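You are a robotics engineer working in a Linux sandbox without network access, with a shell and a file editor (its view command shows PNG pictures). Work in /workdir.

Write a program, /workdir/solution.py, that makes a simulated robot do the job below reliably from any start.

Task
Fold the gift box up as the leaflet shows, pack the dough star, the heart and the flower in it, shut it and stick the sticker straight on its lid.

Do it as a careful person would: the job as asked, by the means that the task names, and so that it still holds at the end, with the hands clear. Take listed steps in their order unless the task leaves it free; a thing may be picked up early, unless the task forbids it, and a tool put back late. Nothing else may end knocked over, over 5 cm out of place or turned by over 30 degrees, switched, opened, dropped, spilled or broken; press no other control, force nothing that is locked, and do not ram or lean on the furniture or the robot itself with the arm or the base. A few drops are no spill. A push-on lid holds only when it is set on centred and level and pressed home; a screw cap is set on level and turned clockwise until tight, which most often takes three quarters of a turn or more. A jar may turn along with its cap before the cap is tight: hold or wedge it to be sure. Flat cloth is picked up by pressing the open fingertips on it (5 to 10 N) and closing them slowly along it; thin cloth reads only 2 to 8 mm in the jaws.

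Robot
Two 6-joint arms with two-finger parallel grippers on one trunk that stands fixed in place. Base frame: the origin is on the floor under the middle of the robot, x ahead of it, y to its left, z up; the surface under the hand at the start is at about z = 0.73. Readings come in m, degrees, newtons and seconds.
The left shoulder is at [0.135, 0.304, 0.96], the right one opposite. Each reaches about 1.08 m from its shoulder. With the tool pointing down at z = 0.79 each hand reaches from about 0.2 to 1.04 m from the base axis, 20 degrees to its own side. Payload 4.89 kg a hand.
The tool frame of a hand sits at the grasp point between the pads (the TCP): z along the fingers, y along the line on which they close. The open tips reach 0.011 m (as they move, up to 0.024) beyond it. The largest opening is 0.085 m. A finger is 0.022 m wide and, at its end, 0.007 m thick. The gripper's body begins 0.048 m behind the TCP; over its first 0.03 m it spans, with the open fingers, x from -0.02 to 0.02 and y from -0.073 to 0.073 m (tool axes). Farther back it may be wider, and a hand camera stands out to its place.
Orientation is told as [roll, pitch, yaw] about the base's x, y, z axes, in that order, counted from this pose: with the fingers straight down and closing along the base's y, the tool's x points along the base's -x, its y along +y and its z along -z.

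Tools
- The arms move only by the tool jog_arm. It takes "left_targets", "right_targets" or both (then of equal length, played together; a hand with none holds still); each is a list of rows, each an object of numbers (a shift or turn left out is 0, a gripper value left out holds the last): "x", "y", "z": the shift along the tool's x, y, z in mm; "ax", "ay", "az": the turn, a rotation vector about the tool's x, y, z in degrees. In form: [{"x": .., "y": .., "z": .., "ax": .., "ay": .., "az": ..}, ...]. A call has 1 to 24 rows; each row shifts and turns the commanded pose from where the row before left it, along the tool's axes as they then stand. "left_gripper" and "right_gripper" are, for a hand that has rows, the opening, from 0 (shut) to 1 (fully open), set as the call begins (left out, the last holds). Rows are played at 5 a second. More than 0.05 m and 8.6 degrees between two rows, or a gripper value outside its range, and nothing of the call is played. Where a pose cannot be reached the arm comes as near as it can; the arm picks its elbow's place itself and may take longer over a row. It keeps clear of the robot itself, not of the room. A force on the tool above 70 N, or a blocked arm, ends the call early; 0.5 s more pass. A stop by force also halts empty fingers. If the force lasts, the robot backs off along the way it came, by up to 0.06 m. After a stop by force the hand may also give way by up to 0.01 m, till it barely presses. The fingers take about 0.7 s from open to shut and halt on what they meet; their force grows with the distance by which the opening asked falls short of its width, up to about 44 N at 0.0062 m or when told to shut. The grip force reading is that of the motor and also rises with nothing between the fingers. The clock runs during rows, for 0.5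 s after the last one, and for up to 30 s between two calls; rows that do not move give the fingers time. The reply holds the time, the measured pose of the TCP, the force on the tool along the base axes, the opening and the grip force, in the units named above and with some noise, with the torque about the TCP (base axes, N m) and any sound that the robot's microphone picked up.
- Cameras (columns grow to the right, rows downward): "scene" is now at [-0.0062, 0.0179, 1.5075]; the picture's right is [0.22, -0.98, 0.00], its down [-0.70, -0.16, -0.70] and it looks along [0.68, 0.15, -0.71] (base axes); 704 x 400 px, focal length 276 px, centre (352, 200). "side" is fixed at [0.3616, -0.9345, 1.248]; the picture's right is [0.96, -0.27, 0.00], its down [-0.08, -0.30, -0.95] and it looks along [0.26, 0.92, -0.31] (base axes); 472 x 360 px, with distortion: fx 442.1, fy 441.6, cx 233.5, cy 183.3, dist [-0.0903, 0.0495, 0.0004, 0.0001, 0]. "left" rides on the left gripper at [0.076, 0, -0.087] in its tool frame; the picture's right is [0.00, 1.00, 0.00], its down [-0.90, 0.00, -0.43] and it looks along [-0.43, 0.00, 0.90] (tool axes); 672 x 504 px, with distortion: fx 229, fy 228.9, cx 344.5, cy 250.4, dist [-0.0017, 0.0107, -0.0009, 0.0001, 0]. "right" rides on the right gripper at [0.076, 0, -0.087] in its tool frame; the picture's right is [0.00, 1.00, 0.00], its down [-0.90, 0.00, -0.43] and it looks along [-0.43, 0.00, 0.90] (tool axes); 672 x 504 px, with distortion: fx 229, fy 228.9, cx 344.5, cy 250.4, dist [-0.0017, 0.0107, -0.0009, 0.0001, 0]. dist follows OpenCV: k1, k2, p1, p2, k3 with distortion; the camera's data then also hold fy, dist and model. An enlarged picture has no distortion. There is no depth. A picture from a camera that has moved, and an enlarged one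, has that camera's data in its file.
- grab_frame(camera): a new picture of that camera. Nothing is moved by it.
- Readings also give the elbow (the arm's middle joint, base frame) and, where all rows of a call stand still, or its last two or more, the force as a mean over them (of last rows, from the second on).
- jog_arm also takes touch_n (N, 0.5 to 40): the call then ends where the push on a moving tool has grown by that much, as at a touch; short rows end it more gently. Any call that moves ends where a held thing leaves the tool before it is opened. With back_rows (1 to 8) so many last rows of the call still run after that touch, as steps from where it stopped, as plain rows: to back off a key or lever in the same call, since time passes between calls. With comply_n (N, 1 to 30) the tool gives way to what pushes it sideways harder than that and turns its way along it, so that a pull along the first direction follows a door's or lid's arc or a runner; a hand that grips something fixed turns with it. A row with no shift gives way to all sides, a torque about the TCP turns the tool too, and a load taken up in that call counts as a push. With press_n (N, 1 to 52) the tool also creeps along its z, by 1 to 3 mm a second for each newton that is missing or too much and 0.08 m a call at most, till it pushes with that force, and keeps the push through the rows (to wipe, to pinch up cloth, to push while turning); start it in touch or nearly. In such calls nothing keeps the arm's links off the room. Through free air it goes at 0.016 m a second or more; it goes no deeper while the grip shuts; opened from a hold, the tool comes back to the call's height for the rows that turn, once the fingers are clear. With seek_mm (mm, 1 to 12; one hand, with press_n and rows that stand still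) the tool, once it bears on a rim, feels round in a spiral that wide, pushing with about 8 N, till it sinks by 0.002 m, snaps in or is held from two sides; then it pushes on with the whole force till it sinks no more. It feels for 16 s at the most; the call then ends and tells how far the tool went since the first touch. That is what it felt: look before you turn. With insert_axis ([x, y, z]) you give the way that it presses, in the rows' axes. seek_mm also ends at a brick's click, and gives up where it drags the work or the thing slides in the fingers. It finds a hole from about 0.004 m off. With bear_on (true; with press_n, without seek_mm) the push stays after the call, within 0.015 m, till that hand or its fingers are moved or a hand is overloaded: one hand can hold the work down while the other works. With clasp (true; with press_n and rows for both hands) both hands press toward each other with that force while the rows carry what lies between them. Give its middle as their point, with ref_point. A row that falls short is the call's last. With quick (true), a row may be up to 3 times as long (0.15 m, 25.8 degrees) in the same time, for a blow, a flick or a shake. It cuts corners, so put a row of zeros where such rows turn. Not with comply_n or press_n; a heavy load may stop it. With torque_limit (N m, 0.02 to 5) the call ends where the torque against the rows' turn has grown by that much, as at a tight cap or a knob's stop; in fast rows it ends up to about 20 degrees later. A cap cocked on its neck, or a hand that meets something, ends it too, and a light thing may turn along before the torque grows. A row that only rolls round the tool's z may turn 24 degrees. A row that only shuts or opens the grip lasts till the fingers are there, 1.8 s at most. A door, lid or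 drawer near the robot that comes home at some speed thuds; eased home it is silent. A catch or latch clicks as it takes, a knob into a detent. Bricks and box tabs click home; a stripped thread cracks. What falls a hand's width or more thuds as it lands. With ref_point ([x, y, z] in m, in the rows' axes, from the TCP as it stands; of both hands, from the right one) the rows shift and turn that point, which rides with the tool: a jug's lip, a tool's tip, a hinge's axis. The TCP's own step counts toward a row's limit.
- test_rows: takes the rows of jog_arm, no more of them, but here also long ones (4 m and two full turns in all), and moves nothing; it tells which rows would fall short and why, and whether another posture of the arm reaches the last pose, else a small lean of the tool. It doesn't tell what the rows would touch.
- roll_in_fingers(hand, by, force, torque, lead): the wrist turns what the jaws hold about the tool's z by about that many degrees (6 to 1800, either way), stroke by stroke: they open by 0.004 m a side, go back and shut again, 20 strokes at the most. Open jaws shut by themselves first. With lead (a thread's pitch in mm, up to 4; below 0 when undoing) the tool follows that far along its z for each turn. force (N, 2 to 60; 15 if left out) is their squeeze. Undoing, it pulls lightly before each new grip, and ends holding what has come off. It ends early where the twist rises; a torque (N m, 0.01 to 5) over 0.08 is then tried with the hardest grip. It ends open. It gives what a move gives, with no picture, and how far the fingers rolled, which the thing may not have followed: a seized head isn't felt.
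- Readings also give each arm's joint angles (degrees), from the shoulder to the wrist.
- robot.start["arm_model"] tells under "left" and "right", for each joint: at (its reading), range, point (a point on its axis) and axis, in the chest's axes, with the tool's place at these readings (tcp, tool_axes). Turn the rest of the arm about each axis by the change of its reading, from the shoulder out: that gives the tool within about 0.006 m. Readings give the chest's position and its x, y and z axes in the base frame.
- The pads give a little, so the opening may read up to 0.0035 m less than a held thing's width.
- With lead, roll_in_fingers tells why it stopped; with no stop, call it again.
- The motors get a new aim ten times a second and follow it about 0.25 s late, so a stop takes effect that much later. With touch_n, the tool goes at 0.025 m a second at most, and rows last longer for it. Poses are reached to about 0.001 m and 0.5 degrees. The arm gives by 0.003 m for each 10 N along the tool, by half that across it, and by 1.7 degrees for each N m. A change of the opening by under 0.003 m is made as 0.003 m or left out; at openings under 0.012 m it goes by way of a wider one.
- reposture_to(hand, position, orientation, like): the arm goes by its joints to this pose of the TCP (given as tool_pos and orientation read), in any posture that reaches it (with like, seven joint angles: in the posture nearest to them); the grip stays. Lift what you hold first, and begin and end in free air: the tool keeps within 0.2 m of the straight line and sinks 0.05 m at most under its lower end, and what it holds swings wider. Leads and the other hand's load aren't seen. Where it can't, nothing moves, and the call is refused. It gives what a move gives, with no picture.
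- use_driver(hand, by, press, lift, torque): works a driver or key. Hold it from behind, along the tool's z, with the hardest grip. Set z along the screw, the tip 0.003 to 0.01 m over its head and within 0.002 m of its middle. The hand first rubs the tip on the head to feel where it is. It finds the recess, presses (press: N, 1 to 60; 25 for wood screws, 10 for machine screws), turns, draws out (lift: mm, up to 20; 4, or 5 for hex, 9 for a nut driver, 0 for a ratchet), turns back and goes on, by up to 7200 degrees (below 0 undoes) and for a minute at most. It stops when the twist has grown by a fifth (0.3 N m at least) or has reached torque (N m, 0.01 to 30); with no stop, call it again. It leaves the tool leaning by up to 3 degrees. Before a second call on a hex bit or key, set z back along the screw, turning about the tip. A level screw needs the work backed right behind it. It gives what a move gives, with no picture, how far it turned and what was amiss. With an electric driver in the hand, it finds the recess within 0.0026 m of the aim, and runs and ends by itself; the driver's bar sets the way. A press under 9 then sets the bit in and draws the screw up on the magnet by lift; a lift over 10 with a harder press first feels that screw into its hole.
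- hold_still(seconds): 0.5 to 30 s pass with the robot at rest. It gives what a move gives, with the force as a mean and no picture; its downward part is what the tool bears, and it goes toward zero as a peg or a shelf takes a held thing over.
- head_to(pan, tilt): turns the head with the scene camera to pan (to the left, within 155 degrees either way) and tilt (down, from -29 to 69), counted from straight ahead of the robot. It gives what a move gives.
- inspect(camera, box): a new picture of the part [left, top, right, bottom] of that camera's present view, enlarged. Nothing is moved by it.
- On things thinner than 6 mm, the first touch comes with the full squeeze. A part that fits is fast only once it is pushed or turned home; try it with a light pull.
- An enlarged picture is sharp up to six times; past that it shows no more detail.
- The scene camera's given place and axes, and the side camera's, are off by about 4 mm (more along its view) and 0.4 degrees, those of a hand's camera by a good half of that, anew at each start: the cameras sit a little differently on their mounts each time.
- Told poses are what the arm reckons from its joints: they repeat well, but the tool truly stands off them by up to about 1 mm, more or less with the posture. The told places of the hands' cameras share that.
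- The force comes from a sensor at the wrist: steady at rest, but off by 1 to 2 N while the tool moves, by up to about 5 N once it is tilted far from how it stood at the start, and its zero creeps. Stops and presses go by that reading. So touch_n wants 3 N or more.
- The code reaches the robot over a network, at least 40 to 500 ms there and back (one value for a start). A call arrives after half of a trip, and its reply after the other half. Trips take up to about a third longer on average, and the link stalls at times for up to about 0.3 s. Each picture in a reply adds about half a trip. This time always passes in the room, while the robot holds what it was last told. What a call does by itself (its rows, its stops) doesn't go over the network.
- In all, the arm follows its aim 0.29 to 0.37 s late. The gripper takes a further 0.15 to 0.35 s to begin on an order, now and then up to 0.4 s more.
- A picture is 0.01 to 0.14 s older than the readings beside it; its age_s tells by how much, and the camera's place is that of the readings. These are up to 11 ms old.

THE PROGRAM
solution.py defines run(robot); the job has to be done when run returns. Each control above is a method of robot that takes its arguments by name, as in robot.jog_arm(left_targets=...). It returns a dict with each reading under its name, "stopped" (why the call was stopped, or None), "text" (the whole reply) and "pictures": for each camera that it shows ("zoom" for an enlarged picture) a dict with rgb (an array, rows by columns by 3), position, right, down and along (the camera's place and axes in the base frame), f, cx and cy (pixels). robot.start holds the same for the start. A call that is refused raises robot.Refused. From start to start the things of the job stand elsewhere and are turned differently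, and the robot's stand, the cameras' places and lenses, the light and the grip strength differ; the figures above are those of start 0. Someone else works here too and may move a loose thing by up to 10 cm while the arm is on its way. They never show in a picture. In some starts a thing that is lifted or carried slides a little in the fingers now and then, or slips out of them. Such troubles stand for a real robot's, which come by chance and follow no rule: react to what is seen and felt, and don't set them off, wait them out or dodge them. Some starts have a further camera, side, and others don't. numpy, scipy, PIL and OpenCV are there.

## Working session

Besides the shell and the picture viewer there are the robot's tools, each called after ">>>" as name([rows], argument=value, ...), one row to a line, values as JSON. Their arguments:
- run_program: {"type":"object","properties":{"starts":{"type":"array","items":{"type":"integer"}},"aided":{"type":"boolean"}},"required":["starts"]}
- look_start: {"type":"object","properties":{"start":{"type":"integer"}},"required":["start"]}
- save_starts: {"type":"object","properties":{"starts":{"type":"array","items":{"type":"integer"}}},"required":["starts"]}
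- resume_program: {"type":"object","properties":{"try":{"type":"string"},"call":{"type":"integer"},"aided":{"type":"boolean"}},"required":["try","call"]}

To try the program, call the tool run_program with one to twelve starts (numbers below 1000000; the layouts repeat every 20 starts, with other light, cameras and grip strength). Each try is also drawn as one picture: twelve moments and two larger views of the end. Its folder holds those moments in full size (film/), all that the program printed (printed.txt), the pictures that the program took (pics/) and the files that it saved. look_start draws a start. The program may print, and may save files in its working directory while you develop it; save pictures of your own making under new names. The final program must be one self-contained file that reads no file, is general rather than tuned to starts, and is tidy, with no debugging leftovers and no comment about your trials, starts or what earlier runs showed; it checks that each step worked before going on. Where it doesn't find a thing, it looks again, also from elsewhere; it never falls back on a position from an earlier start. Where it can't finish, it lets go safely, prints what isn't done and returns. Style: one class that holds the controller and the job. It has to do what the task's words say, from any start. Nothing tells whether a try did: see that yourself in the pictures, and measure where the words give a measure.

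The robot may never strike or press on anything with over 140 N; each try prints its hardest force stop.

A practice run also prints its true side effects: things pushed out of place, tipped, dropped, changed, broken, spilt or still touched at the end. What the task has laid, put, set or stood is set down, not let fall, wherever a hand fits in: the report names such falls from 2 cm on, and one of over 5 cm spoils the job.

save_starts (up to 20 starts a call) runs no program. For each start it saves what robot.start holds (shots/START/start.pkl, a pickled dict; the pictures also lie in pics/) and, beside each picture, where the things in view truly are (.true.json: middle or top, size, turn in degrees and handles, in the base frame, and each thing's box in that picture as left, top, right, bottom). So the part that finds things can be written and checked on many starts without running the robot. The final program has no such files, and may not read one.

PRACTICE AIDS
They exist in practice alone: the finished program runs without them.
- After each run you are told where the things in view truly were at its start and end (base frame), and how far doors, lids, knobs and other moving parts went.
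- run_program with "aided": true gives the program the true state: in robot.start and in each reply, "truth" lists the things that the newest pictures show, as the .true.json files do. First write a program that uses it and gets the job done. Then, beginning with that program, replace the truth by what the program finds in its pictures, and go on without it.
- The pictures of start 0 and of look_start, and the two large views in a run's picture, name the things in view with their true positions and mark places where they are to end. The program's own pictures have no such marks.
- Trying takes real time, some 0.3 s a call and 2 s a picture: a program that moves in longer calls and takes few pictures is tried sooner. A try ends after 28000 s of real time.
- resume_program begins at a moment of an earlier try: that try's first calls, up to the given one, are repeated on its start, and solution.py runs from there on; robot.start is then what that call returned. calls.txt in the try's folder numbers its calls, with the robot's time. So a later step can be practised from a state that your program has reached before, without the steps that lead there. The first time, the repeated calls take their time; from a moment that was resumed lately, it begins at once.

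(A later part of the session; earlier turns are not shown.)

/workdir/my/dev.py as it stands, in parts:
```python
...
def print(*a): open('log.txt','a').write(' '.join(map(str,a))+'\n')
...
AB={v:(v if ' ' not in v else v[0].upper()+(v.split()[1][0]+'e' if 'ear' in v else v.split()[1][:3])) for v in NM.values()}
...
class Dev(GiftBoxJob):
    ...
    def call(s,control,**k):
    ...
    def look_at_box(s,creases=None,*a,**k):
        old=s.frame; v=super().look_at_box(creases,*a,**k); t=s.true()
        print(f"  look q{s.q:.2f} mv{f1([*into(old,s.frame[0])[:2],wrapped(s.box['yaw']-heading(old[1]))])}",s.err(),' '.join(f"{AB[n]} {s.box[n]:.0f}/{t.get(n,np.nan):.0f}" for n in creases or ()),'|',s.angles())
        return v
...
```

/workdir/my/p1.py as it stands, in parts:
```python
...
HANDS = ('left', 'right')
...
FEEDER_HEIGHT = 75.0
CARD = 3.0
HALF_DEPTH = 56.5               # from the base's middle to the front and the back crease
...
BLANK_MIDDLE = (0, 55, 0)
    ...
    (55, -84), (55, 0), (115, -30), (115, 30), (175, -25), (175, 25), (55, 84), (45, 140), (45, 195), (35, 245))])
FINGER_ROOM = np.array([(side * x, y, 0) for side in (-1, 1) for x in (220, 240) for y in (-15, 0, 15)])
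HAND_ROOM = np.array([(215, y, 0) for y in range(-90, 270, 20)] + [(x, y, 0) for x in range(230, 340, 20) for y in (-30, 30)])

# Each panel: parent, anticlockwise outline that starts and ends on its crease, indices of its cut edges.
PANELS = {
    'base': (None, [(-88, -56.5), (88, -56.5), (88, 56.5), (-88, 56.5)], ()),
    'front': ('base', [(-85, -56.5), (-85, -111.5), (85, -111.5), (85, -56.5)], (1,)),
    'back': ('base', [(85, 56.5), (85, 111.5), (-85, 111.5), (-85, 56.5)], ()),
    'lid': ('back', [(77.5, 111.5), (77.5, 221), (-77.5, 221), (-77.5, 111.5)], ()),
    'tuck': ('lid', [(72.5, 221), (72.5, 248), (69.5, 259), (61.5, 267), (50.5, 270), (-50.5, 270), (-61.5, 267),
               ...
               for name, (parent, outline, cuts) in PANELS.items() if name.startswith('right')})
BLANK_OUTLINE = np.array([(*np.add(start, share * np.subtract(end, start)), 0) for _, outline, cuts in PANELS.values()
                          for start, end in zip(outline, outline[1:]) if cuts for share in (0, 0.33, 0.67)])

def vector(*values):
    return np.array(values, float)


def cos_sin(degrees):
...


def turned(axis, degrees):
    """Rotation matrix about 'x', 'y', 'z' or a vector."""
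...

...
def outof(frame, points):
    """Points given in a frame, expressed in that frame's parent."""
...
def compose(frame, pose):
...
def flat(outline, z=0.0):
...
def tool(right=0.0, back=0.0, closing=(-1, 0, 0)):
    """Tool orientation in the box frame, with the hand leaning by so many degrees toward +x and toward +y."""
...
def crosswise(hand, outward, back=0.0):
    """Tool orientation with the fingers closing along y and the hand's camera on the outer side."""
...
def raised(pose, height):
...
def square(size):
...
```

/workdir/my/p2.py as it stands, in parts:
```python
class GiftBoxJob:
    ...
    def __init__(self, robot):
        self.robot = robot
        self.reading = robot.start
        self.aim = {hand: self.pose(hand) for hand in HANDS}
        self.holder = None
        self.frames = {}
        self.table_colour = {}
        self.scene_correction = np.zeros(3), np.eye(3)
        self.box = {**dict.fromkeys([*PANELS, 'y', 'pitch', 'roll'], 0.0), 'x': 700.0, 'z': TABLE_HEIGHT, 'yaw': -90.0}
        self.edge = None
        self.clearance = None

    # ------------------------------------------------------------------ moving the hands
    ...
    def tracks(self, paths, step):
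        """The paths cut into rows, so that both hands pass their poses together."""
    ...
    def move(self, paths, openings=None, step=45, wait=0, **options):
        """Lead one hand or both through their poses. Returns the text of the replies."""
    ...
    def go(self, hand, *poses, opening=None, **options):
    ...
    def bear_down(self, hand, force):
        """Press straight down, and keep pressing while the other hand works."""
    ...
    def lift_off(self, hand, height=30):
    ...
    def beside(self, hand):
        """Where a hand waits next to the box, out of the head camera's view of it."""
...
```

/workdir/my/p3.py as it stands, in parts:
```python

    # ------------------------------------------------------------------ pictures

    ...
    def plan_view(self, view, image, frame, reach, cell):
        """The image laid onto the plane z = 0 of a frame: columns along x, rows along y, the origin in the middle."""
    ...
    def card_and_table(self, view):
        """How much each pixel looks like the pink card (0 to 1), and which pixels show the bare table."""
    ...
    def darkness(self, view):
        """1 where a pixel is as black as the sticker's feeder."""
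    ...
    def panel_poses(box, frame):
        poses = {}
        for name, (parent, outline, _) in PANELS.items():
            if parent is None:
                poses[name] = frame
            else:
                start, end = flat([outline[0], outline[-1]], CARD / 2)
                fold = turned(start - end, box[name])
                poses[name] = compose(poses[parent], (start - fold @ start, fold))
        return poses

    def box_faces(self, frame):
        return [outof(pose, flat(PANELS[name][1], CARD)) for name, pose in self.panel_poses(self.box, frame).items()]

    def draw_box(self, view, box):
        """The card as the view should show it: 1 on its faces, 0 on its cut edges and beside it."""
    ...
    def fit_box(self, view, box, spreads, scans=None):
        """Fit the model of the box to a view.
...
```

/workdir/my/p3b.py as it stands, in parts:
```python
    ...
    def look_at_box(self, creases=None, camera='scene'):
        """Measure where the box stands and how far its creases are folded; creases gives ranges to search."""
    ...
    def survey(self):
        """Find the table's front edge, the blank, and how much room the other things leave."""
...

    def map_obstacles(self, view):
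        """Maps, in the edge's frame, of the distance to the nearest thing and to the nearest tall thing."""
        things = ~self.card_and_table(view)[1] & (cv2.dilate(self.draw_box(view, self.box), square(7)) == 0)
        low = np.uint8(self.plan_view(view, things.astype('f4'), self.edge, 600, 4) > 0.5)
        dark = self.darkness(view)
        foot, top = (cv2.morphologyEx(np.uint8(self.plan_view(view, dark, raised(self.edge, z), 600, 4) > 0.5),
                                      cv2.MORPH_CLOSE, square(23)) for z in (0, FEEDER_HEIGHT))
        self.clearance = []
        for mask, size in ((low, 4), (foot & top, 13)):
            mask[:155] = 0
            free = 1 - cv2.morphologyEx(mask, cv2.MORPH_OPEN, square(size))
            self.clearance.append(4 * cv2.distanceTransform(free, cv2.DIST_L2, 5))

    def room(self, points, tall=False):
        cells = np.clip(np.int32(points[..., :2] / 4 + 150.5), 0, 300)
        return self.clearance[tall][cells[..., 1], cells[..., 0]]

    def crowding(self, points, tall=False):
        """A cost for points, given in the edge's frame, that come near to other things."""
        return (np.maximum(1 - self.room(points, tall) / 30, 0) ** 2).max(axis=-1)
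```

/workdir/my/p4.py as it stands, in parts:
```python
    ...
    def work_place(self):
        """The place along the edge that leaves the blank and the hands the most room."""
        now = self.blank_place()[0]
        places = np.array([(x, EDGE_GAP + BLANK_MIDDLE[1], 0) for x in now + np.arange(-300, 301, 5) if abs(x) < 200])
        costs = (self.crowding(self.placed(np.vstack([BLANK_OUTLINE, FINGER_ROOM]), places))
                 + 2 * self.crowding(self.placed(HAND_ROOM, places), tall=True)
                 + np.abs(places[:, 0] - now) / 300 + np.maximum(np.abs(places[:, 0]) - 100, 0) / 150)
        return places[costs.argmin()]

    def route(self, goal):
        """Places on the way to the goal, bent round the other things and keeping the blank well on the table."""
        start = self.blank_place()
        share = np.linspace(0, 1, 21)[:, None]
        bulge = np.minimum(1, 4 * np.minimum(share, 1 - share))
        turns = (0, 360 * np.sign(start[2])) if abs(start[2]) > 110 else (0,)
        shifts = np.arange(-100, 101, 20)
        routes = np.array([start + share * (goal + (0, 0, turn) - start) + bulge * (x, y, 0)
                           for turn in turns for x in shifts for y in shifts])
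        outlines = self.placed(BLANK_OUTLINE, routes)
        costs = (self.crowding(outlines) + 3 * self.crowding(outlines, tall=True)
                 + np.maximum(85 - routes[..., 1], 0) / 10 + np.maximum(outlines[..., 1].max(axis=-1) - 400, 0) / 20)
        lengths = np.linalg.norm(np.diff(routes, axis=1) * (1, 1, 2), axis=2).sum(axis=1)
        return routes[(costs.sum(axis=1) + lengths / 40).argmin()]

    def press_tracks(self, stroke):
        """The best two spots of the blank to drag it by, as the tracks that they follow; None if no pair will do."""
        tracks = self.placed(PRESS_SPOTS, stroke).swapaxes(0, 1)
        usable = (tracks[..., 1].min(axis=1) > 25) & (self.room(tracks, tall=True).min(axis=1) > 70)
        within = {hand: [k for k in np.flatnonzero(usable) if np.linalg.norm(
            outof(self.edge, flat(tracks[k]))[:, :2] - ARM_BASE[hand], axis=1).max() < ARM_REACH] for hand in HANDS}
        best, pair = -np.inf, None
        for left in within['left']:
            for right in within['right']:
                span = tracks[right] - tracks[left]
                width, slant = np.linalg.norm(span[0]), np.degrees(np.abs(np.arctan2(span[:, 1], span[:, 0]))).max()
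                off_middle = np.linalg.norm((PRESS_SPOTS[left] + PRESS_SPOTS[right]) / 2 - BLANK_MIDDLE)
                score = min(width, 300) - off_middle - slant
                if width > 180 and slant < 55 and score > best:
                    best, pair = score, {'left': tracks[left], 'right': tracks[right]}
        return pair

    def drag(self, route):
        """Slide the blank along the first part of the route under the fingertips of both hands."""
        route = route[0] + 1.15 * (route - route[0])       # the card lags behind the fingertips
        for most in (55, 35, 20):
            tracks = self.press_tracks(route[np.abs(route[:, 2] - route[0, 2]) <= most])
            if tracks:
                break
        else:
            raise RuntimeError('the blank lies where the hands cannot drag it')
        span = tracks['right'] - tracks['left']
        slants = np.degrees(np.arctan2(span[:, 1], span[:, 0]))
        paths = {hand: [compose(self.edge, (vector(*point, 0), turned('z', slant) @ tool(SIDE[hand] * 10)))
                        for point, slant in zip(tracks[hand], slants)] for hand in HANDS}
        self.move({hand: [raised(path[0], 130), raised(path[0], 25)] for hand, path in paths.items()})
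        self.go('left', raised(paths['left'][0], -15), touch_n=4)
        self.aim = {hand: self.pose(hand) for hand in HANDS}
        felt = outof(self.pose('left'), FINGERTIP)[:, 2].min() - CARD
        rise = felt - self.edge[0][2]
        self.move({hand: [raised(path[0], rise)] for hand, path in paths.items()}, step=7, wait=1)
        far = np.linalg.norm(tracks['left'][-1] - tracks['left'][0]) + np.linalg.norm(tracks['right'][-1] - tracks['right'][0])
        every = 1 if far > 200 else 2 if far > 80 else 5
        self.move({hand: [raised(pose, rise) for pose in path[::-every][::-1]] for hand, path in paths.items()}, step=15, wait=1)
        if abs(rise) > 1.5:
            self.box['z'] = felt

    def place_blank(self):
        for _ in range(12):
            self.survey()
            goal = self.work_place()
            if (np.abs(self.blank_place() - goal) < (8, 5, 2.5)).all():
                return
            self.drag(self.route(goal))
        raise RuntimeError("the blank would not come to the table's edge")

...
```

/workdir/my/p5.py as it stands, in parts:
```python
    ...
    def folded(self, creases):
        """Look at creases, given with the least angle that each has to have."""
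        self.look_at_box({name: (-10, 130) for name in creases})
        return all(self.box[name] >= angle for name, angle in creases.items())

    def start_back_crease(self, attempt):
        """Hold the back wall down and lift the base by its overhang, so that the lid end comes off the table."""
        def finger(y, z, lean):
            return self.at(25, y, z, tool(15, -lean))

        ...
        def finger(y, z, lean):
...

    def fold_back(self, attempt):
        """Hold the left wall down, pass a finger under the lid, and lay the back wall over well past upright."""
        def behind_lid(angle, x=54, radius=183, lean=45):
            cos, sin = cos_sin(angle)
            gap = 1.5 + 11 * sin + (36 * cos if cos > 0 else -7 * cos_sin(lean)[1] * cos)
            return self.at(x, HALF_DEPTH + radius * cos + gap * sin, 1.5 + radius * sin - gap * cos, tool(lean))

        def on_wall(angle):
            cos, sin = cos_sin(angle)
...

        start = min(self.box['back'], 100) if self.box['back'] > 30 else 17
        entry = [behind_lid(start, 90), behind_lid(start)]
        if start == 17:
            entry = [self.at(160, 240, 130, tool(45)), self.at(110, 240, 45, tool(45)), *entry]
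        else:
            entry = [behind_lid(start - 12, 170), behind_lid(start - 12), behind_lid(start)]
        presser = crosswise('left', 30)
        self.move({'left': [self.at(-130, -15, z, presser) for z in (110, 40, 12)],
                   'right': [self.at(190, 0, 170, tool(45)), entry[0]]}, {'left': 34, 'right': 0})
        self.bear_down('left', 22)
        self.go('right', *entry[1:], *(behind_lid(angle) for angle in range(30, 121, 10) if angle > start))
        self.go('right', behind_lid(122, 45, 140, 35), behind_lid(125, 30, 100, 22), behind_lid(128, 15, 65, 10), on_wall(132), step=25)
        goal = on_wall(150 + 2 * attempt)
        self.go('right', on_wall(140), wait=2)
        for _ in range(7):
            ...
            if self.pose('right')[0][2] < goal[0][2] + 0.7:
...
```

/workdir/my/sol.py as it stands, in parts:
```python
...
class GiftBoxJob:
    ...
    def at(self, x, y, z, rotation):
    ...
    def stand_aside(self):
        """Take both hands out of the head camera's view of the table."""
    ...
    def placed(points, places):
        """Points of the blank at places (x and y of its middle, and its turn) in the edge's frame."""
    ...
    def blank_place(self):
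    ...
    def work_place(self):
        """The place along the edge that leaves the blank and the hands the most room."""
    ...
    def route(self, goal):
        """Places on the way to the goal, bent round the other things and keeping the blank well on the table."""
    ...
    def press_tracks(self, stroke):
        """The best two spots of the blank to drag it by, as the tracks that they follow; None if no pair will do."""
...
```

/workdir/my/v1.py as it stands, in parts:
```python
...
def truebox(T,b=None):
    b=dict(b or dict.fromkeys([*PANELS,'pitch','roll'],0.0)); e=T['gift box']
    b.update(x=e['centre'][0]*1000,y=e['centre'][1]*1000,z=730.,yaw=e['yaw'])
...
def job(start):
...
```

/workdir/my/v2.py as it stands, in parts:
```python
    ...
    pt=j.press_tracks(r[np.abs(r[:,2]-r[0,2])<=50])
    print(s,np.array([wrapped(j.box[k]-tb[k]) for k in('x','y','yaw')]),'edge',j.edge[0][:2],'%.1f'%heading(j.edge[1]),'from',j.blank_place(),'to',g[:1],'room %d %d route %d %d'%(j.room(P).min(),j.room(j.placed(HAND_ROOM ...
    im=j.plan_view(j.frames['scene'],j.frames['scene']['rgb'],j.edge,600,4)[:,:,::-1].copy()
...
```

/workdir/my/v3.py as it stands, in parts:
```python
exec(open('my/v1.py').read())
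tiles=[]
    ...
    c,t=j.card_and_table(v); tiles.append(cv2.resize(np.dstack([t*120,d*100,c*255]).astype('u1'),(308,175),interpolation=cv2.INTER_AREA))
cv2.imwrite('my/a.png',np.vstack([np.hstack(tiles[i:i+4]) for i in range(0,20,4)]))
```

```bash
cd /workdir; my/l 4
```

```text
== 040_start11
[0] bring the blank to the table's edge #0 t=0 
  look q0.83 mv(-2.3,0.4,-1.1) err(2.6,-1.8,0.1)  | 
  look q0.82 mv(1.6,-0.7,-1.2) err(0.3,-3.0,0.2)  | 
  look q0.83 mv(4.4,0.5,1.7) err(-0.2,-3.2,0.3)  | 
  look q0.82 mv(4.9,-0.5,1.3) err(0.0,-3.5,-0.3)  | 
[1] calibrate the head camera #26 t=60 err(0.0,-3.5,-0.3)
  look q0.82 mv(0.1,-0.1,-0.0) err(-0.0,-3.4,-0.3)  | 
[2] start the back crease #35 t=75 err(0.2,-0.5,-0.4)
   #36 start_back_crease:656 L(-16.2,75.9,42.5) F(-1.3,1.3,1.3) o0.0 R(26.0,-146.3,46.8) F(-2.0,-0.4,-0.4) o0.0 right hand out of reach, approached as far as the arm can: row 16 (row 16: the arm would meet the robot's body; short by 0.011 m and 0.0 degrees) 
   #38 start_back_crease:660 R(25.1,-146.3,45.8) F(-1.0,-0.7,0.0) o0.0 right hand out of reach, approached as far as the arm can: row 1 (row 1: the arm would meet the robot's body; short by 0.014 m and 0.0 degrees) 
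  look q0.84 mv(-0.2,-0.1,-0.0) err(0.4,-0.4,-0.4) back 0/-0 | 
   #43 start_back_crease:656 L(-14.6,78.0,45.5) F(-0.6,1.9,1.8) o0.0 R(25.4,-145.6,46.2) F(-1.0,-0.7,-0.6) o0.0 right hand out of reach, approached as far as the arm can: row 9 (row 9: the arm would meet the robot's body; short by 0.009 m and 0.0 degrees) 
   #45 start_back_crease:660 R(25.6,-145.9,46.2) F(-1.0,-0.8,-0.3) o0.0 right hand out of reach, approached as far as the arm can: row 1 (row 1: the arm would meet the robot's body; short by 0.013 m and 0.0 degrees) 
  look q0.84 mv(-0.1,0.0,-0.0) err(0.5,-0.4,-0.4) back 0/-0 | 
   #50 start_back_crease:656 L(-14.5,78.2,45.2) F(-0.3,1.5,1.1) o0.0 R(24.1,-145.4,46.2) F(-1.4,-0.6,-0.3) o0.0 right hand out of reach, approached as far as the arm can: row 9 (row 9: the arm would meet the robot's body; short by 0.009 m and 0.0 degrees) 
   #52 start_back_crease:660 R(24.4,-144.5,45.6) F(-1.2,-0.7,-0.3) o0.0 right hand out of reach, approached as far as the arm can: row 1 (row 1: the arm would meet the robot's body; short by 0.013 m and 0.0 degrees) 
  look q0.84 mv(-0.0,0.1,0.0) err(-0.4,0.5,-0.4) back 0/-0 | 
FAILED starting the back crease did not work
end #56 t=115 err(-0.4,0.5,-0.4)
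== 040_start12
[0] bring the blank to the table's edge #0 t=0 
  look q0.83 mv(-1.2,-0.5,-0.2) err(0.8,-2.3,0.2)  | 
  look q0.79 mv(-2.6,1.6,-1.6) err(1.7,-1.2,-0.4)  | 
  look q0.78 mv(-1.6,-1.0,0.2) err(1.0,-0.3,-0.2)  | 
  look q0.87 mv(1.4,-0.2,-1.0) err(1.4,0.5,-0.0)  | 
  look q0.82 mv(0.9,1.4,-1.3) err(0.1,1.6,0.3)  | 
  look q0.82 mv(2.0,-1.8,0.2) err(-0.0,1.8,-0.2)  | 
[1] calibrate the head camera #38 t=87 err(-0.0,1.8,-0.2)
  look q0.82 mv(0.0,-0.0,0.0) err(-0.0,1.8,-0.2)  | 
[2] start the back crease #47 t=102 err(0.2,0.6,-0.1)
   #48 start_back_crease:656 L(-15.6,78.4,9.9) F(-0.5,1.0,-0.7) o0.0 R(25.9,-126.9,-13.3) F(1.1,0.8,0.0) o0.0 right hand out of reach, approached as far as the arm can: row 18 (row 18: the arm would meet the robot's body; short by 0.016 m and 0.0 degrees) 
  look q0.43 mv(-1.5,14.5,-0.2) err(1.8,-8.9,0.1) back -4/20 | back=20
  look q0.43 mv(-0.3,0.8,-0.1) err(2.0,-7.7,0.2) back -4/23 | back=23
  look q0.41 mv(-0.0,-0.1,0.1) err(2.0,-6.5,0.1) back -4/24 | 
FAILED starting the back crease did not work
end #68 t=151 err(2.0,-6.5,0.1)
== 040_start2
[0] bring the blank to the table's edge #0 t=0 
  look q0.85 mv(-0.8,3.8,0.5) err(1.9,2.4,-0.5)  | 
  look q0.85 mv(-3.4,3.7,-2.0) err(2.8,0.5,-0.0)  | 
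  look q0.82 mv(4.8,1.5,0.4) err(3.2,-1.9,-0.4)  | 
  look q0.83 mv(0.9,1.1,-1.1) err(2.0,-2.5,0.1)  | 
  look q0.79 mv(-0.9,2.0,-1.9) err(-1.0,-3.0,-0.1)  | 
[1] calibrate the head camera #31 t=78 err(-1.0,-3.0,-0.1)
  look q0.79 mv(0.0,0.1,-0.0) err(-1.0,-3.1,-0.1)  | 
[2] start the back crease #40 t=94 err(0.2,-0.0,-0.0)
  look q0.51 mv(-0.3,9.1,0.2) err(0.3,-3.1,-0.3) back -1/20 | back=20
FAILED the box is not to be seen
end #65 t=146 err(5.3,-11.1,-0.3)
== 040_start5
[0] bring the blank to the table's edge #0 t=0 
  look q0.82 mv(0.8,0.1,-1.7) err(0.3,-3.1,-0.3)  | 
  look q0.81 mv(-1.2,0.4,-0.2) err(0.3,-3.4,0.2)  | 
[1] calibrate the head camera #10 t=20 err(0.3,-3.4,0.2)
  look q0.82 mv(-0.1,0.0,-0.0) err(0.3,-3.5,0.2)  | 
[2] start the back crease #19 t=37 err(0.1,0.3,0.2)
   #20 start_back_crease:656 L(-14.8,78.6,45.6) F(-1.4,-0.5,-0.3) o0.0 R(24.4,-144.5,46.8) F(0.7,0.2,-0.2) o0.0 right hand out of reach, approached as far as the arm can: row 17 (row 17: the arm would meet the robot's body; short by 0.009 m and 0.0 degrees) 
   #22 start_back_crease:660 R(24.3,-144.6,46.6) F(0.9,0.4,0.0) o0.0 right hand out of reach, approached as far as the arm can: row 1 (row 1: the arm would meet the robot's body; short by 0.014 m and 0.0 degrees) 
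  look q0.83 mv(-0.1,0.2,-0.0) err(-0.8,0.1,0.2) back 0/-0 | 
   #27 start_back_crease:656 L(-14.4,78.5,45.2) F(-1.3,-1.0,-0.4) o0.0 R(24.8,-145.1,47.0) F(1.3,0.1,0.3) o0.0 right hand out of reach, approached as far as the arm can: row 9 (row 9: the arm would meet the robot's body; short by 0.009 m and 0.0 degrees) 
   #29 start_back_crease:660 R(25.0,-145.5,47.3) F(0.9,0.5,-0.1) o0.0 right hand out of reach, approached as far as the arm can: row 1 (row 1: the arm would meet the robot's body; short by 0.014 m and 0.0 degrees) 
  look q0.83 mv(-0.2,0.1,-0.0) err(-0.6,0.9,0.3) back 0/-0 | 
   #34 start_back_crease:656 L(-14.9,78.8,45.0) F(-1.1,-0.7,0.0) o0.0 R(24.4,-145.8,48.0) F(0.8,0.3,0.3) o0.0 right hand out of reach, approached as far as the arm can: row 9 (row 9: the arm would meet the robot's body; short by 0.011 m and 0.0 degrees) 
   #36 start_back_crease:660 R(25.1,-146.3,47.9) F(0.5,0.2,-0.1) o0.0 right hand out of reach, approached as far as the arm can: row 1 (row 1: the arm would meet the robot's body; short by 0.015 m and 0.0 degrees) 
  look q0.83 mv(-0.5,0.3,-0.0) err(-0.2,0.7,0.3) back 0/-0 | 
FAILED starting the back crease did not work
end #40 t=82 err(-0.2,0.7,0.3)
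```

```bash
cd /workdir && cat > my/v4.py <<'E'
exec(open('my/v1.py').read())
# replay surveys of a run
tiles=[]
for d in sys.argv[1:]:
  s=int(d.split('start')[1].strip('/')); fs=sorted(glob.glob(d+'/p0*.pkl'))
  for f,f2 in list(zip(fs[::2],fs[1::2]))[:8]:
    if 'brin' not in f: break
    pic,T,st,cam=pickle.load(open(f,'rb')); z=pickle.load(open(f2,'rb'))[0]
    j=job(s); j.stand_aside=lambda:0; j.call=lambda n,**k:{'pictures':{'scene':pic,'zoom':z}}
    j.survey(); g=j.work_place(); r=j.route(g)
    P=j.placed(np.vstack([BLANK_OUTLINE,FINGER_ROOM]),g)
    pt=j.press_tracks(r[np.abs(r[:,2]-r[0,2])<=50])
    print(s,'from',j.blank_place(),'to',g[:1],'room %d %d route %d %d'%(j.room(P).min(),j.room(j.placed(HAND_ROOM,g),True).min(),j.room(j.placed(BLANK_OUTLINE,r[2:])).min(),j.room(j.placed(BLANK_OUTLINE,r[2:]),True).min()),T['sticker']['centre'],T['sticker']['yaw'])
    im=j.plan_view(j.frames['scene'],j.frames['scene']['rgb'],j.edge,600,4)[:,:,::-1].copy()
    im[j.clearance[0]==0]//=2; im[j.clearance[1]==0]=(255,0,0); im[150]=(0,255,0)
    for p in P: im[int(p[1]/4+150),int(p[0]/4+150)]=(0,0,255)
    for h in pt or ():
        for p in pt[h]: cv2.circle(im,(int(p[0]/4+150),int(p[1]/4+150)),1,(0,255,255))
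    im=im[110:290][::-1].copy(); cv2.putText(im,str(s),(3,175),0,0.6,(0,255,255),2); tiles.append(im)
while len(tiles)%4: tiles.append(tiles[0]*0)
cv2.imwrite('my/a.png',np.vstack([np.hstack(tiles[i:i+4]) for i in range(0,len(tiles),4)]))
E
python3 my/v4.py runs/040_start12 runs/040_start11 runs/040_start5; grep -c . runs/040_start12/calls.txt; sed -i 's/for d in $(ls -d \/workdir\/runs\/\* | tail -${1:-1})/for d in $(ls -d \/workdir\/runs\/$(ls \/workdir\/runs | tail -1 | cut -c1-3)_*$1)/' my/l; cat my/l
```

```text
12 from [ 58.8 123.2 143.8] to [58.8] room 25 32 route 22 16 [0.622, -0.387, 0.805] -59.0
12 from [ 86.6 104.5 106.4] to [61.6] room 25 28 route 19 17 [0.622, -0.387, 0.805] -59.0
12 from [84.2 96.6 68.2] to [59.2] room 25 28 route 19 30 [0.622, -0.387, 0.805] -59.0
12 from [ 81.6 151.5  39. ] to [-48.4] room 0 32 route 0 16 [0.604, -0.428, 0.805] -8.0
12 from [-47.9 124.4  -1.3] to [-42.9] room 20 24 route 20 132 [0.604, -0.428, 0.805] -8.0
12 from [-43.2 131.2   0.2] to [-43.2] room 12 24 route 12 132 [0.604, -0.428, 0.805] -8.0
11 from [ 40.3 194.  -57.1] to [-99.7] room 16 99 route 0 24 [0.535, -0.294, 0.805] -125.0
11 from [-26.  169.5 -13.2] to [-121.] room 24 113 route 0 159 [0.535, -0.294, 0.805] -125.0
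11 from [-113.4  154.1   -2.3] to [-18.4] room 28 55 route 16 105 [0.535, -0.294, 0.805] -125.0
11 from [-26.4 131.5   1.3] to [-21.4] room 28 56 route 52 116 [0.535, -0.294, 0.805] -125.0
5 from [-62.6 149.   -1.7] to [-72.6] room 43 28 route 60 108 [0.618, -0.226, 0.805] -92.0
5 from [-71.  134.4  -0.2] to [-71.] room 43 28 route 68 120 [0.618, -0.226, 0.805] -92.0
68
#!/bin/bash
# l [n]: logs of the last n runs ; l -r 41: that run
if [ "$1" = -r ]; then cat /workdir/runs/$(printf %03d $2)_*/log.txt; exit; fi
for d in $(ls -d /workdir/runs/$(ls /workdir/runs | tail -1 | cut -c1-3)_*$1); do echo "== $(basename $d)"; cat $d/log.txt; done
```

View /workdir/my/a.png

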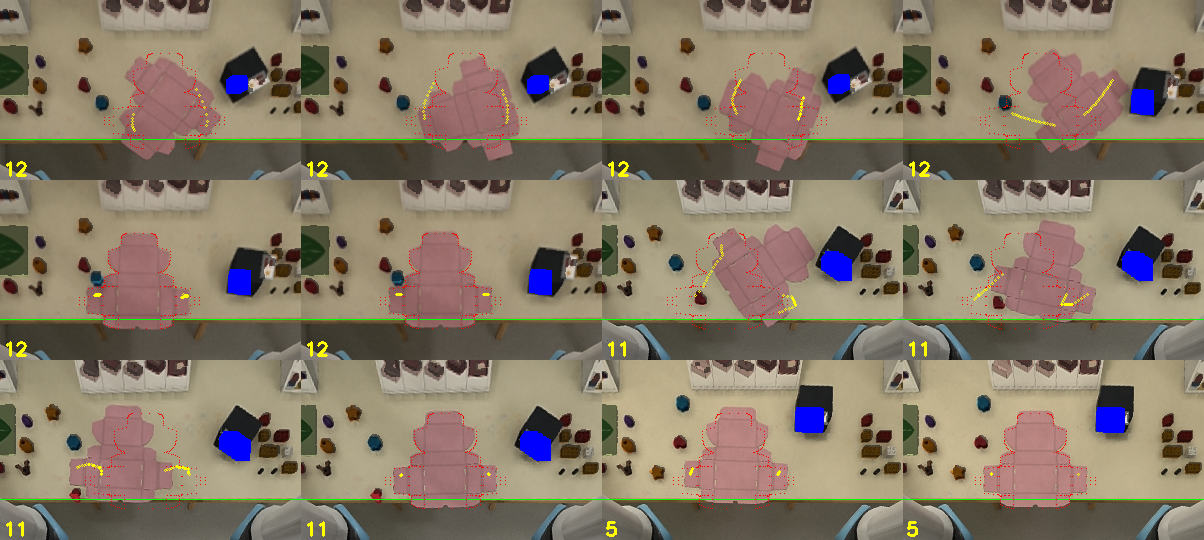

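```bash
cd /workdir && cat > my/x.py <<'E'

def run(robot):
    j=Dev(robot); j.stand_aside(); shown=0
    def test(h,poses):
        nonlocal shown
        tr=[j.aim[h],*poses]
        r=robot.test_rows(**{h+'_targets':list(map(row_between,tr[:-1],tr[1:]))}); t=r['text']
        if shown<3 and (shown==0 or 'short' in t): shown+=1; print('TXT',t[:400])
        m=re.findall(r'short by ([\d.]+)',t)
        return ('B' if 'body' in t else 'X')+'%3d'%(1000*max(map(float,m))) if m else '  ok' if 'body' not in t else '  B?'
    for sy in (40,30,20):
        for sx in (15,35,50,62):
            o=[]
            for Y in (-80,0,75,150):
                j.box.update(x=436,y=Y,yaw=-90); R=tool(sx,-sy)
                o.append(test('right',[j.at(200,-60,170,tool(10)),j.at(25,-135,80,R),j.at(25,-135,-10,R),j.at(25,-114,-20,R)]))
            print('sy',sy,'sx',sx,*o)
    # stickers
    for (x,y,yaw) in ((535,-294,-125),(550,-313,-83),(600,-253,-117),(618,-226,-92),(629,-215,-57),(706,-134,-77),(622,-387,-59),(847,-273,-109),(822,-215,-61),(715,-419,-56)):
        j.box.update(x=x,y=y,yaw=yaw); R=turned('x',50)@crosswise('right',0)
        print('sticker',x,y,yaw,test('right',[j.at(0,-70,180,R),j.at(0,-50,75,R),j.at(0,-9,75,R)]))
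    for X in (440,480,520,560):
        o=[]
        for Y in (-80,0,75,150):
            j.box.update(x=X,y=Y,yaw=-90); R=turned('x',50)@crosswise('right',0)
            o.append(test('right',[j.at(18,0,160,R),j.at(18,-10,64,R),j.at(18,-70,97,R)]))
        print('lay',X,*o)
E
my/mk x
```

```text
(no output)
```

>>> run_program(starts=[5])

```text
start 5: the program ran to its end; ended at 25 s after 75 calls; force stops 0; side effects: none; picture: runs/041_start5/film.png
truly, at the start (base frame, m): gift box middle [0.457, 0.064, 0.731], turned -92.0 degrees; dough star middle [0.463, 0.375, 0.739], turned -78.0 degrees; gift box inside top [0.461, 0.064, 0.733], turned -92.0 degrees; heart middle [0.582, 0.286, 0.739], turned 91.0 degrees; flower middle [0.731, 0.275, 0.739], turned -64.0 degrees; sticker middle [0.618, -0.226, 0.805], turned -92.0 degrees; sticker feeder middle [0.678, -0.227, 0.767], turned -92.0 degrees; tail knob middle [0.66, 0.485, 0.747], turned -90.0 degrees; dough bead middle [0.56, 0.485, 0.748], turned 90.0 degrees; gift box right lid wing middle [0.622, -0.037, 0.731], turned to 0.0 degrees (shut 90.0, open 0.0); gift box right back ear middle [0.536, -0.047, 0.731], turned to 0.0 degrees (shut 90.0, open 0.0); leg piece middle [0.479, 0.499, 0.735], turned 25.0 degrees; gift box right inner wall middle [0.452, -0.113, 0.731], turned to 0.0 degrees (shut 90.0, open 0.0); gift box right wall top middle [0.453, -0.082, 0.731], turned to 0.0 degrees (shut 90.0, open 0.0); gift box lid middle [0.623, 0.06, 0.731], turned to -0.0 degrees (shut 90.0, open 0.0); gift box right outer wall middle [0.454, -0.052, 0.731], turned to -0.0 degrees (shut 90.0, open 0.0)
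truly, at the end (base frame, m): gift box middle [0.457, 0.064, 0.731], turned -92.0 degrees; dough star middle [0.463, 0.375, 0.739], turned -78.0 degrees; gift box inside top [0.461, 0.064, 0.733], turned -92.0 degrees; heart middle [0.582, 0.286, 0.739], turned 91.0 degrees; flower middle [0.731, 0.275, 0.739], turned -64.0 degrees; sticker middle [0.618, -0.226, 0.805], turned -92.0 degrees; dough bead middle [0.48, 0.6, 0.748], turned 90.0 degrees; yellow two-by-three brick middle [0.479, -0.547, 0.742], turned 90.0 degrees; white two-by-two brick middle [0.543, -0.541, 0.742], turned 90.0 degrees; black round brick middle [0.468, -0.489, 0.742], turned 90.0 degrees; dough bead middle [0.47, 0.69, 0.748], turned 90.0 degrees; leg piece middle [0.479, 0.499, 0.735], turned 25.0 degrees; dough bead middle [0.56, 0.485, 0.748], turned 90.0 degrees; yellow two-by-four brick middle [0.543, -0.465, 0.742], turned -92.0 degrees; red two-by-three brick middle [0.604, -0.516, 0.742], turned 90.0 degrees; black round brick middle [0.467, -0.437, 0.742], turned -92.0 degrees
truly, parts that move: gift box right lid wing turns from 90 (shut) to 0 (open) degrees: 0 at the start, 0 to 0 on the way, 0 at the end; gift box right back ear turns from 90 (shut) to 0 (open) degrees: 0 at the start, 0 to 0 on the way, 0 at the end; gift box right inner wall turns from 90 (shut) to 0 (open) degrees: 0 at the start, 0 to 0 on the way, 0 at the end; gift box right wall top turns from 90 (shut) to 0 (open) degrees: 0 at the start, 0 to 0 on the way, 0 at the end; gift box lid turns from 90 (shut) to 0 (open) degrees: -0 at the start, -0 to -0 on the way, -0 at the end; gift box right outer wall turns from 90 (shut) to 0 (open) degrees: -0 at the start, -0 to -0 on the way, -0 at the end
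```

```bash
cd /workdir && my/l
```

```text
== 041_start5
TXT right hand would fall short: row 2, 3, 4 (row 2: the arm would meet the robot's body; short by 0.085 m and 16.0 degrees; no clear posture reaches the last pose from here; it does with the tool turned by [-11.0, 0.0, -10.0] degrees about the base axes)
TXT right hand would fall short: row 3, 4 (row 3: the arm would meet the robot's body; short by 0.055 m and 0.0 degrees; no clear posture reaches the last pose from here; it does with the tool turned by [-11.0, 0.0, -10.0] degrees about the base axes)
TXT right hand would fall short: row 3, 4 (row 3: the arm would meet the robot's body; short by 0.055 m and 0.0 degrees; no clear posture reaches the last pose from here; it does with the tool turned by [-11.0, 0.0, -10.0] degrees about the base axes)
sy 40 sx 15 B 85 B 55 B 55 B 55
sy 40 sx 35 B113 B 62 B 62 B 62
sy 40 sx 50 B119 B 83 B 76 B 76
sy 40 sx 62 B120 B 99 B 14 B 14
sy 30 sx 15 B 27 B 27 B 27 B 27
sy 30 sx 35 B 95 B 35 B 35 B 35
sy 30 sx 50 B105 B 68 B 59 B 62
sy 30 sx 62 B108 B 86 B  6 B  5
sy 20 sx 15   ok   ok   ok   ok
sy 20 sx 35 B 69   ok   ok   ok
sy 20 sx 50 B 87 B 37 B 44 B 41
sy 20 sx 62 B 93 B 69 B 82 B 77
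sticker 535 -294 -125   ok
sticker 550 -313 -83 B 34
sticker 600 -253 -117   ok
sticker 618 -226 -92   ok
sticker 629 -215 -57   ok
sticker 706 -134 -77   ok
sticker 622 -387 -59   ok
sticker 847 -273 -109   ok
sticker 822 -215 -61   ok
sticker 715 -419 -56   ok
lay 440   ok   ok   ok   ok
lay 480   ok   ok   ok   ok
lay 520   ok   ok   ok   ok
lay 560   ok   ok   ok   ok
```

```bash
cd /workdir && python3 - <<'E'
import re
s=open('my/p1.py').read()
a=s.index("FINGER_ROOM ="); b=s.index("\n# Each panel")
s=s[:a]+'''FINGER_ROOM = [[(-245, -20), (245, -20), (245, 20), (-245, 20)]]
HAND_ROOM = [[(-215, -90), (215, -90), (215, 260), (-215, 260)], [(-335, -30), (335, -30), (335, 30), (-335, 30)]]
'''+s[b:]
a=s.index("BLANK_OUTLINE ="); b=s.index("\n\ndef vector(")
s=s[:a]+"BLANK = [outline for _, outline, _ in PANELS.values()]\n"+s[b:]
open('my/p1.py','w').write(s)

s=open('my/p2.py').read()
s=s.replace("[*PANELS, 'y', 'pitch', 'roll']","[*PANELS, 'y', 'pitch', 'roll', 'rock']").replace("        self.clearance = None\n","        self.low_things = self.tall_things = None\n")
open('my/p2.py','w').write(s)

s=open('my/p3.py').read()
a=s.index("        poses = {}\n"); b=s.index("    def box_faces")
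s=s[:a]+'''        """The pose of each panel. 'rock' tips the base up round the back crease, when the lid's end lies flat."""
        poses = {}
        for name, (parent, outline, _) in PANELS.items():
            if name == 'base':
                start, end, angle = *flat(outline[2:], CARD / 2), box['rock']
            else:
                start, end, angle = *flat([outline[0], outline[-1]], CARD / 2), box[name]
            fold = turned(end - start if name == 'base' else start - end, angle)
            poses[name] = compose(frame if name in ('base', 'back') else poses[parent], (start - fold @ start, fold))
        return poses

'''+s[b:]
open('my/p3.py','w').write(s)

s=open('my/p3b.py').read()
a=s.index("    def map_obstacles")
s=s[:a]+'''    def map_obstacles(self, view):
        """Outline points, in the edge's frame, of all other things on the table and of the tall feeder."""
        things = ~self.card_and_table(view)[1] & (cv2.dilate(self.draw_box(view, self.box), square(5)) == 0)
        low = np.uint8(self.plan_view(view, things.astype('f4'), self.edge, 600, 4) > 0.5)
        dark = self.darkness(view)
        foot, top = (cv2.morphologyEx(np.uint8(self.plan_view(view, dark, raised(self.edge, z), 600, 4) > 0.5),
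                                      cv2.MORPH_CLOSE, square(23)) for z in (0, FEEDER_HEIGHT))
        outlines = []
        for mask, size in ((low, 4), (foot & top, 13)):
            mask[:155] = 0
            mask &= cv2.dilate(cv2.morphologyEx(mask, cv2.MORPH_OPEN, square(size)), square(size | 1))
            contours = cv2.findContours(mask, cv2.RETR_EXTERNAL, cv2.CHAIN_APPROX_NONE)[0]
            outlines.append(4.0 * (np.vstack([[(150, 300)], *(contour[::2, 0] for contour in contours)]) - 150))
        self.low_things, self.tall_things = outlines

    @staticmethod
    def crowding(zone, things, places):
        """A cost for each place of the blank, which grows as things come near to a zone round it or into that zone."""
        mask = np.zeros((301, 301), 'u1')
        for polygon in zone:
            cv2.fillPoly(mask, [np.int32(np.subtract(polygon, BLANK_MIDDLE[:2]) / 4 + 150.5)], 1)
        room = 4 * (cv2.distanceTransform(1 - mask, cv2.DIST_L2, 5) - cv2.distanceTransform(mask, cv2.DIST_L2, 5))
        x, y = things[:, 0] - places[..., :1], things[:, 1] - places[..., 1:2]
        cos, sin = cos_sin(places[..., 2:])
        columns, rows = (np.clip(np.int32(values / 4 + 150.5), 0, 300) for values in (cos * x + sin * y, cos * y - sin * x))
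        return np.maximum(1 - room[rows, columns].min(axis=-1) / 35, 0) ** 2
'''
open('my/p3b.py','w').write(s)

s=open('my/p4.py').read()
a=s.index("        costs = (self.crowding(self.placed(np.vs"); b=s.index("        return places[costs")
s=s[:a]+'''        costs = (self.crowding(BLANK + FINGER_ROOM, self.low_things, places) + self.crowding(HAND_ROOM, self.tall_things, places)
                 + np.abs(places[:, 0] - now) / 300 + np.maximum(np.abs(places[:, 0]) - 100, 0) / 150)
'''+s[b:]
a=s.index("        outlines = self.placed(BLANK_OUTLINE"); b=s.index("    def press_tracks")
s=s[:a]+'''        near = self.low_things[np.linalg.norm(self.low_things - goal[:2], axis=1) < 420]
        crowding = self.crowding(BLANK, np.vstack([near, (0, 600)]), routes) + 3 * self.crowding(BLANK, self.tall_things, routes)
        costs = crowding + np.maximum(85 - routes[..., 1], 0) / 10 + np.maximum(routes[..., 1] - 180, 0) / 40
        lengths = np.linalg.norm(np.diff(routes, axis=1) * (1, 1, 2), axis=2).sum(axis=1)
        best = (costs.sum(axis=1) + lengths / 40).argmin()
        return routes[best], crowding[best].max() > 0.2

'''+s[b:]
s=s.replace('''keeping the blank well on the table."""
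''','''keeping the blank well on the table.

        Also tells whether the way is tight.
        """
''')
s=s.replace("        usable = (tracks[..., 1].min(axis=1) > 25) & (self.room(tracks, tall=True).min(axis=1) > 70)\n","        room = np.linalg.norm(tracks[:, :, None] - self.tall_things, axis=-1).min(axis=(1, 2))\n        usable = (tracks[..., 1].min(axis=1) > 25) & (room > 70)\n")
s=s.replace("def drag(self, route):","def drag(self, route, tight):").replace("1.15 * (route","1.25 * (route").replace("for most in (55, 35, 20):","for most in (60, 40, 25)[int(tight):]:").replace("self.drag(self.route(goal))","self.drag(*self.route(goal))").replace("range(12)","range(14)")
open('my/p4.py','w').write(s)

s=open('my/p5.py').read()
a=s.index("        def finger(y, z, lean):"); b=s.index("    def fold_back")
s=s[:a]+'''        def under_edge(angle, **options):
            return self.wedge(HALF_DEPTH, 168, angle, **options)

        presser = crosswise('left', 22, 15)
        self.move({'left': [self.at(-60, 78, 150, presser)] + [self.at(-15, 78, z, presser) for z in (60, 30, 10)],
                   'right': [self.at(120, -110, 150, tool(15, -15)), raised(under_edge(0, push=-10), 100), under_edge(0, push=-10)]},
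                  dict.fromkeys(HANDS, 0))
        self.bear_down('left', 30)
        self.go('right', *map(under_edge, (0, 5, 10, 17, 25)), step=15)
        self.go('right', *(under_edge(angle, depth=16) for angle in (35, 45, 55, 64, 50, 40, 30, 20)),
                under_edge(20, depth=16, push=-25))
        self.lift_off('left')
        self.move({'left': [self.at(-40, 50, 130, crosswise('left', 30)), self.at(-240, -20, 190, crosswise('left', 30))],
                   'right': [self.at(40, -135, 130, tool(15, -15)), self.at(230, -80, 170, tool(10, -10))]})

    def wedge(self, crease, length, angle, depth=30, push=0, lean=20):
        """The right fingers, leaning toward the robot, with their side under the overhanging edge of a panel."""
        (cos, sin), rotation = cos_sin(angle), tool(12, -lean)
        edge = vector(28, crease - length * cos + push, length * sin)
        return self.at(*(edge + depth * rotation[:, 2] + 11 * rotation[:, 0]), rotation)

    def fold_front(self, attempt):
        """Hold the base down, lift the front wall from below and lay it over well past upright."""
        def under_edge(angle, **options):
            return self.wedge(-HALF_DEPTH, 55, angle, **options)

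        def on_wall(angle):
            cos, sin = cos_sin(angle)
            return self.at(24, -HALF_DEPTH - 45 * cos - 1.5 * sin - 11, 4.5 + 45 * sin - 1.5 * cos, tool(20))

        presser = crosswise('left', 30)
        self.move({'left': [self.at(-60, 15, 130, presser)] + [self.at(-22, 15, z, presser) for z in (60, 25, 10)],
                   'right': [self.at(120, -120, 150, tool(15, -15)), raised(under_edge(0, push=-10), 130)]}, dict.fromkeys(HANDS, 0))
        self.bear_down('left', 30)
        self.go('right', under_edge(0, push=-10))
        self.go('right', *(under_edge(angle, push=1) for angle in (0, 10, 20, 30)), under_edge(45, depth=22), step=8)
        self.go('right', under_edge(60, depth=16, lean=15), under_edge(78, depth=13, lean=5),
                *map(on_wall, np.linspace(90, 144, 8)), wait=2)
        self.call('hold_still', seconds=5 + 5 * attempt)
        self.go('right', *map(on_wall, np.linspace(130, 70, 5)), self.at(40, -100, 120, tool(15)))
        self.lift_off('left')
        self.move({'left': [self.at(-60, 15, 130, presser), self.at(-240, -20, 190, presser)], 'right': [self.beside('right')]})

'''+s[b:]
s=s.replace('''        self.look_at_box({name: (-10, 130) for name in creases})
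        return all(self.box[name] >= angle for name, angle in creases.items())''','''        ranges = {name: (-10, 130) for name in creases}
        if self.box['back'] < 50:
            ranges = {'rock': (0, 35), 'back': (0, 110), **ranges}
        self.look_at_box(ranges)
        return all(self.box[name] + self.box['rock'] * (name == 'back') >= angle for name, angle in creases.items())''')
s=s.replace("for z in (110, 40, 12)],\n                   'right': [self.at(190, 0, 170, tool(45)), entry[0]]}, {'left': 34, 'right': 0})\n        self.bear_down('left', 22)\n","for z in (130, 45, 12)],\n                   'right': [self.at(190, 0, 170, tool(45)), entry[0]]}, {'left': 34, 'right': 0})\n        self.bear_down('left', 22)\n        self.box['rock'] = 0.0\n")
open('my/p5.py','w').write(s)
s=open('my/dev.py').read()
s=s.replace("{AB[n]} {s.box[n]","{AB.get(n,n)} {s.box[n]")
open('my/dev.py','w').write(s)
s=open('my/v1.py').read()
s=s.replace("'pitch','roll']","'pitch','roll','rock']")
s+='''
def room(j,zone,things,places):
    c=j.crowding(zone,things,places).max(); return 35*(1-np.sqrt(c))
def plan(j,s):
    g=j.work_place(); r,tight=j.route(g); pt=j.press_tracks(r[np.abs(r[:,2]-r[0,2])<=40])
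    print(s,'from %d,%d,%d'%tuple(j.blank_place()),'to %d'%g[0],'room %d %d route %d %d'%(room(j,BLANK+FINGER_ROOM,j.low_things,g),room(j,HAND_ROOM,j.tall_things,g),room(j,BLANK,j.low_things,r[2:]),room(j,BLANK,j.tall_things,r[2:])),int(tight),pt is not None)
    im=j.plan_view(j.frames['scene'],j.frames['scene']['rgb'],j.edge,600,4)[:,:,::-1].copy(); im[150]=(0,255,0)
    for P,c in ((j.low_things,(255,255,255)),(j.tall_things,(255,255,0))):
        for p in P: im[int(p[1]/4+150),int(p[0]/4+150)]=c
    for z in BLANK: cv2.polylines(im,[np.int32(j.placed(flat(z),g)/4+150.5)],False,(0,0,255))
    for h in pt or ():
        for p in pt[h]: cv2.circle(im,(int(p[0]/4+150),int(p[1]/4+150)),1,(0,255,255))
    im=im[110:290][::-1].copy(); cv2.putText(im,str(s),(3,175),0,0.6,(0,255,255),2); return im
def sheet(tiles,n):
    while len(tiles)%n: tiles.append(tiles[0]*0)
    cv2.imwrite('/workdir/my/a.png',np.vstack([np.hstack(tiles[i:i+n]) for i in range(0,len(tiles),n)]))
'''
open('my/v1.py','w').write(s)
E
cat > my/v2.py <<'E'
exec(open('my/v1.py').read())
tiles=[]; t=time.time()
for s in range(20):
    j=job(s); j.stand_aside=lambda:0; j.zoom=lambda c,p,m:j.frames[c]
    j.look_at_box=lambda: j.box.update(j.fit_box(j.frames['scene'],j.box,dict(x=10,y=10,yaw=5))[0])
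    j.survey(); tiles.append(plan(j,s))
sheet(tiles,4); print(time.time()-t)
j.box['rock']=20; print(outof(j.panel_poses(j.box,(np.zeros(3),np.eye(3)))['base'],(0,-56.5,1.5)))
E
python3 my/v2.py | paste - -
```

```text
0 from -140,168,14 to -130 room -11 3 route 24 35 0 True	1 from 53,161,-15 to 28 room 28 28 route 31 35 0 True
2 from -103,209,-151 to -98 room 26 -7 route 21 15 1 True	3 from -32,193,9 to -32 room 35 35 route 35 35 0 True
4 from -117,191,-35 to -77 room 32 35 route 30 35 0 True	5 from -63,149,-1 to -78 room 32 32 route 35 35 0 True
6 from -118,138,2 to -143 room 35 28 route 35 35 0 True	7 from -41,173,-7 to -31 room 31 35 route 31 35 0 True
8 from -139,201,5 to -99 room 35 35 route 35 35 0 True	9 from -109,131,-5 to -99 room 35 32 route 35 35 0 True
10 from -37,154,-17 to -112 room 20 11 route 20 29 1 True	11 from 39,195,-57 to 19 room -20 20 route -3 25 1 True
12 from 57,123,144 to 52 room 20 15 route 20 23 1 True	13 from 115,207,-16 to 50 room 16 15 route 16 25 1 True
14 from 17,180,-1 to 22 room 26 24 route 35 35 0 True	15 from 76,185,-11 to 71 room 28 23 route 35 35 0 True
16 from -121,140,7 to -191 room 26 24 route 26 35 0 True	17 from -62,178,-9 to -62 room 35 31 route 31 35 0 True
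18 from 29,205,-10 to -5 room 35 32 route 28 28 1 True	19 from -142,179,13 to -142 room 35 35 route 35 35 0 True
8.43498945236206	[  0.  -49.7  40.1]
```

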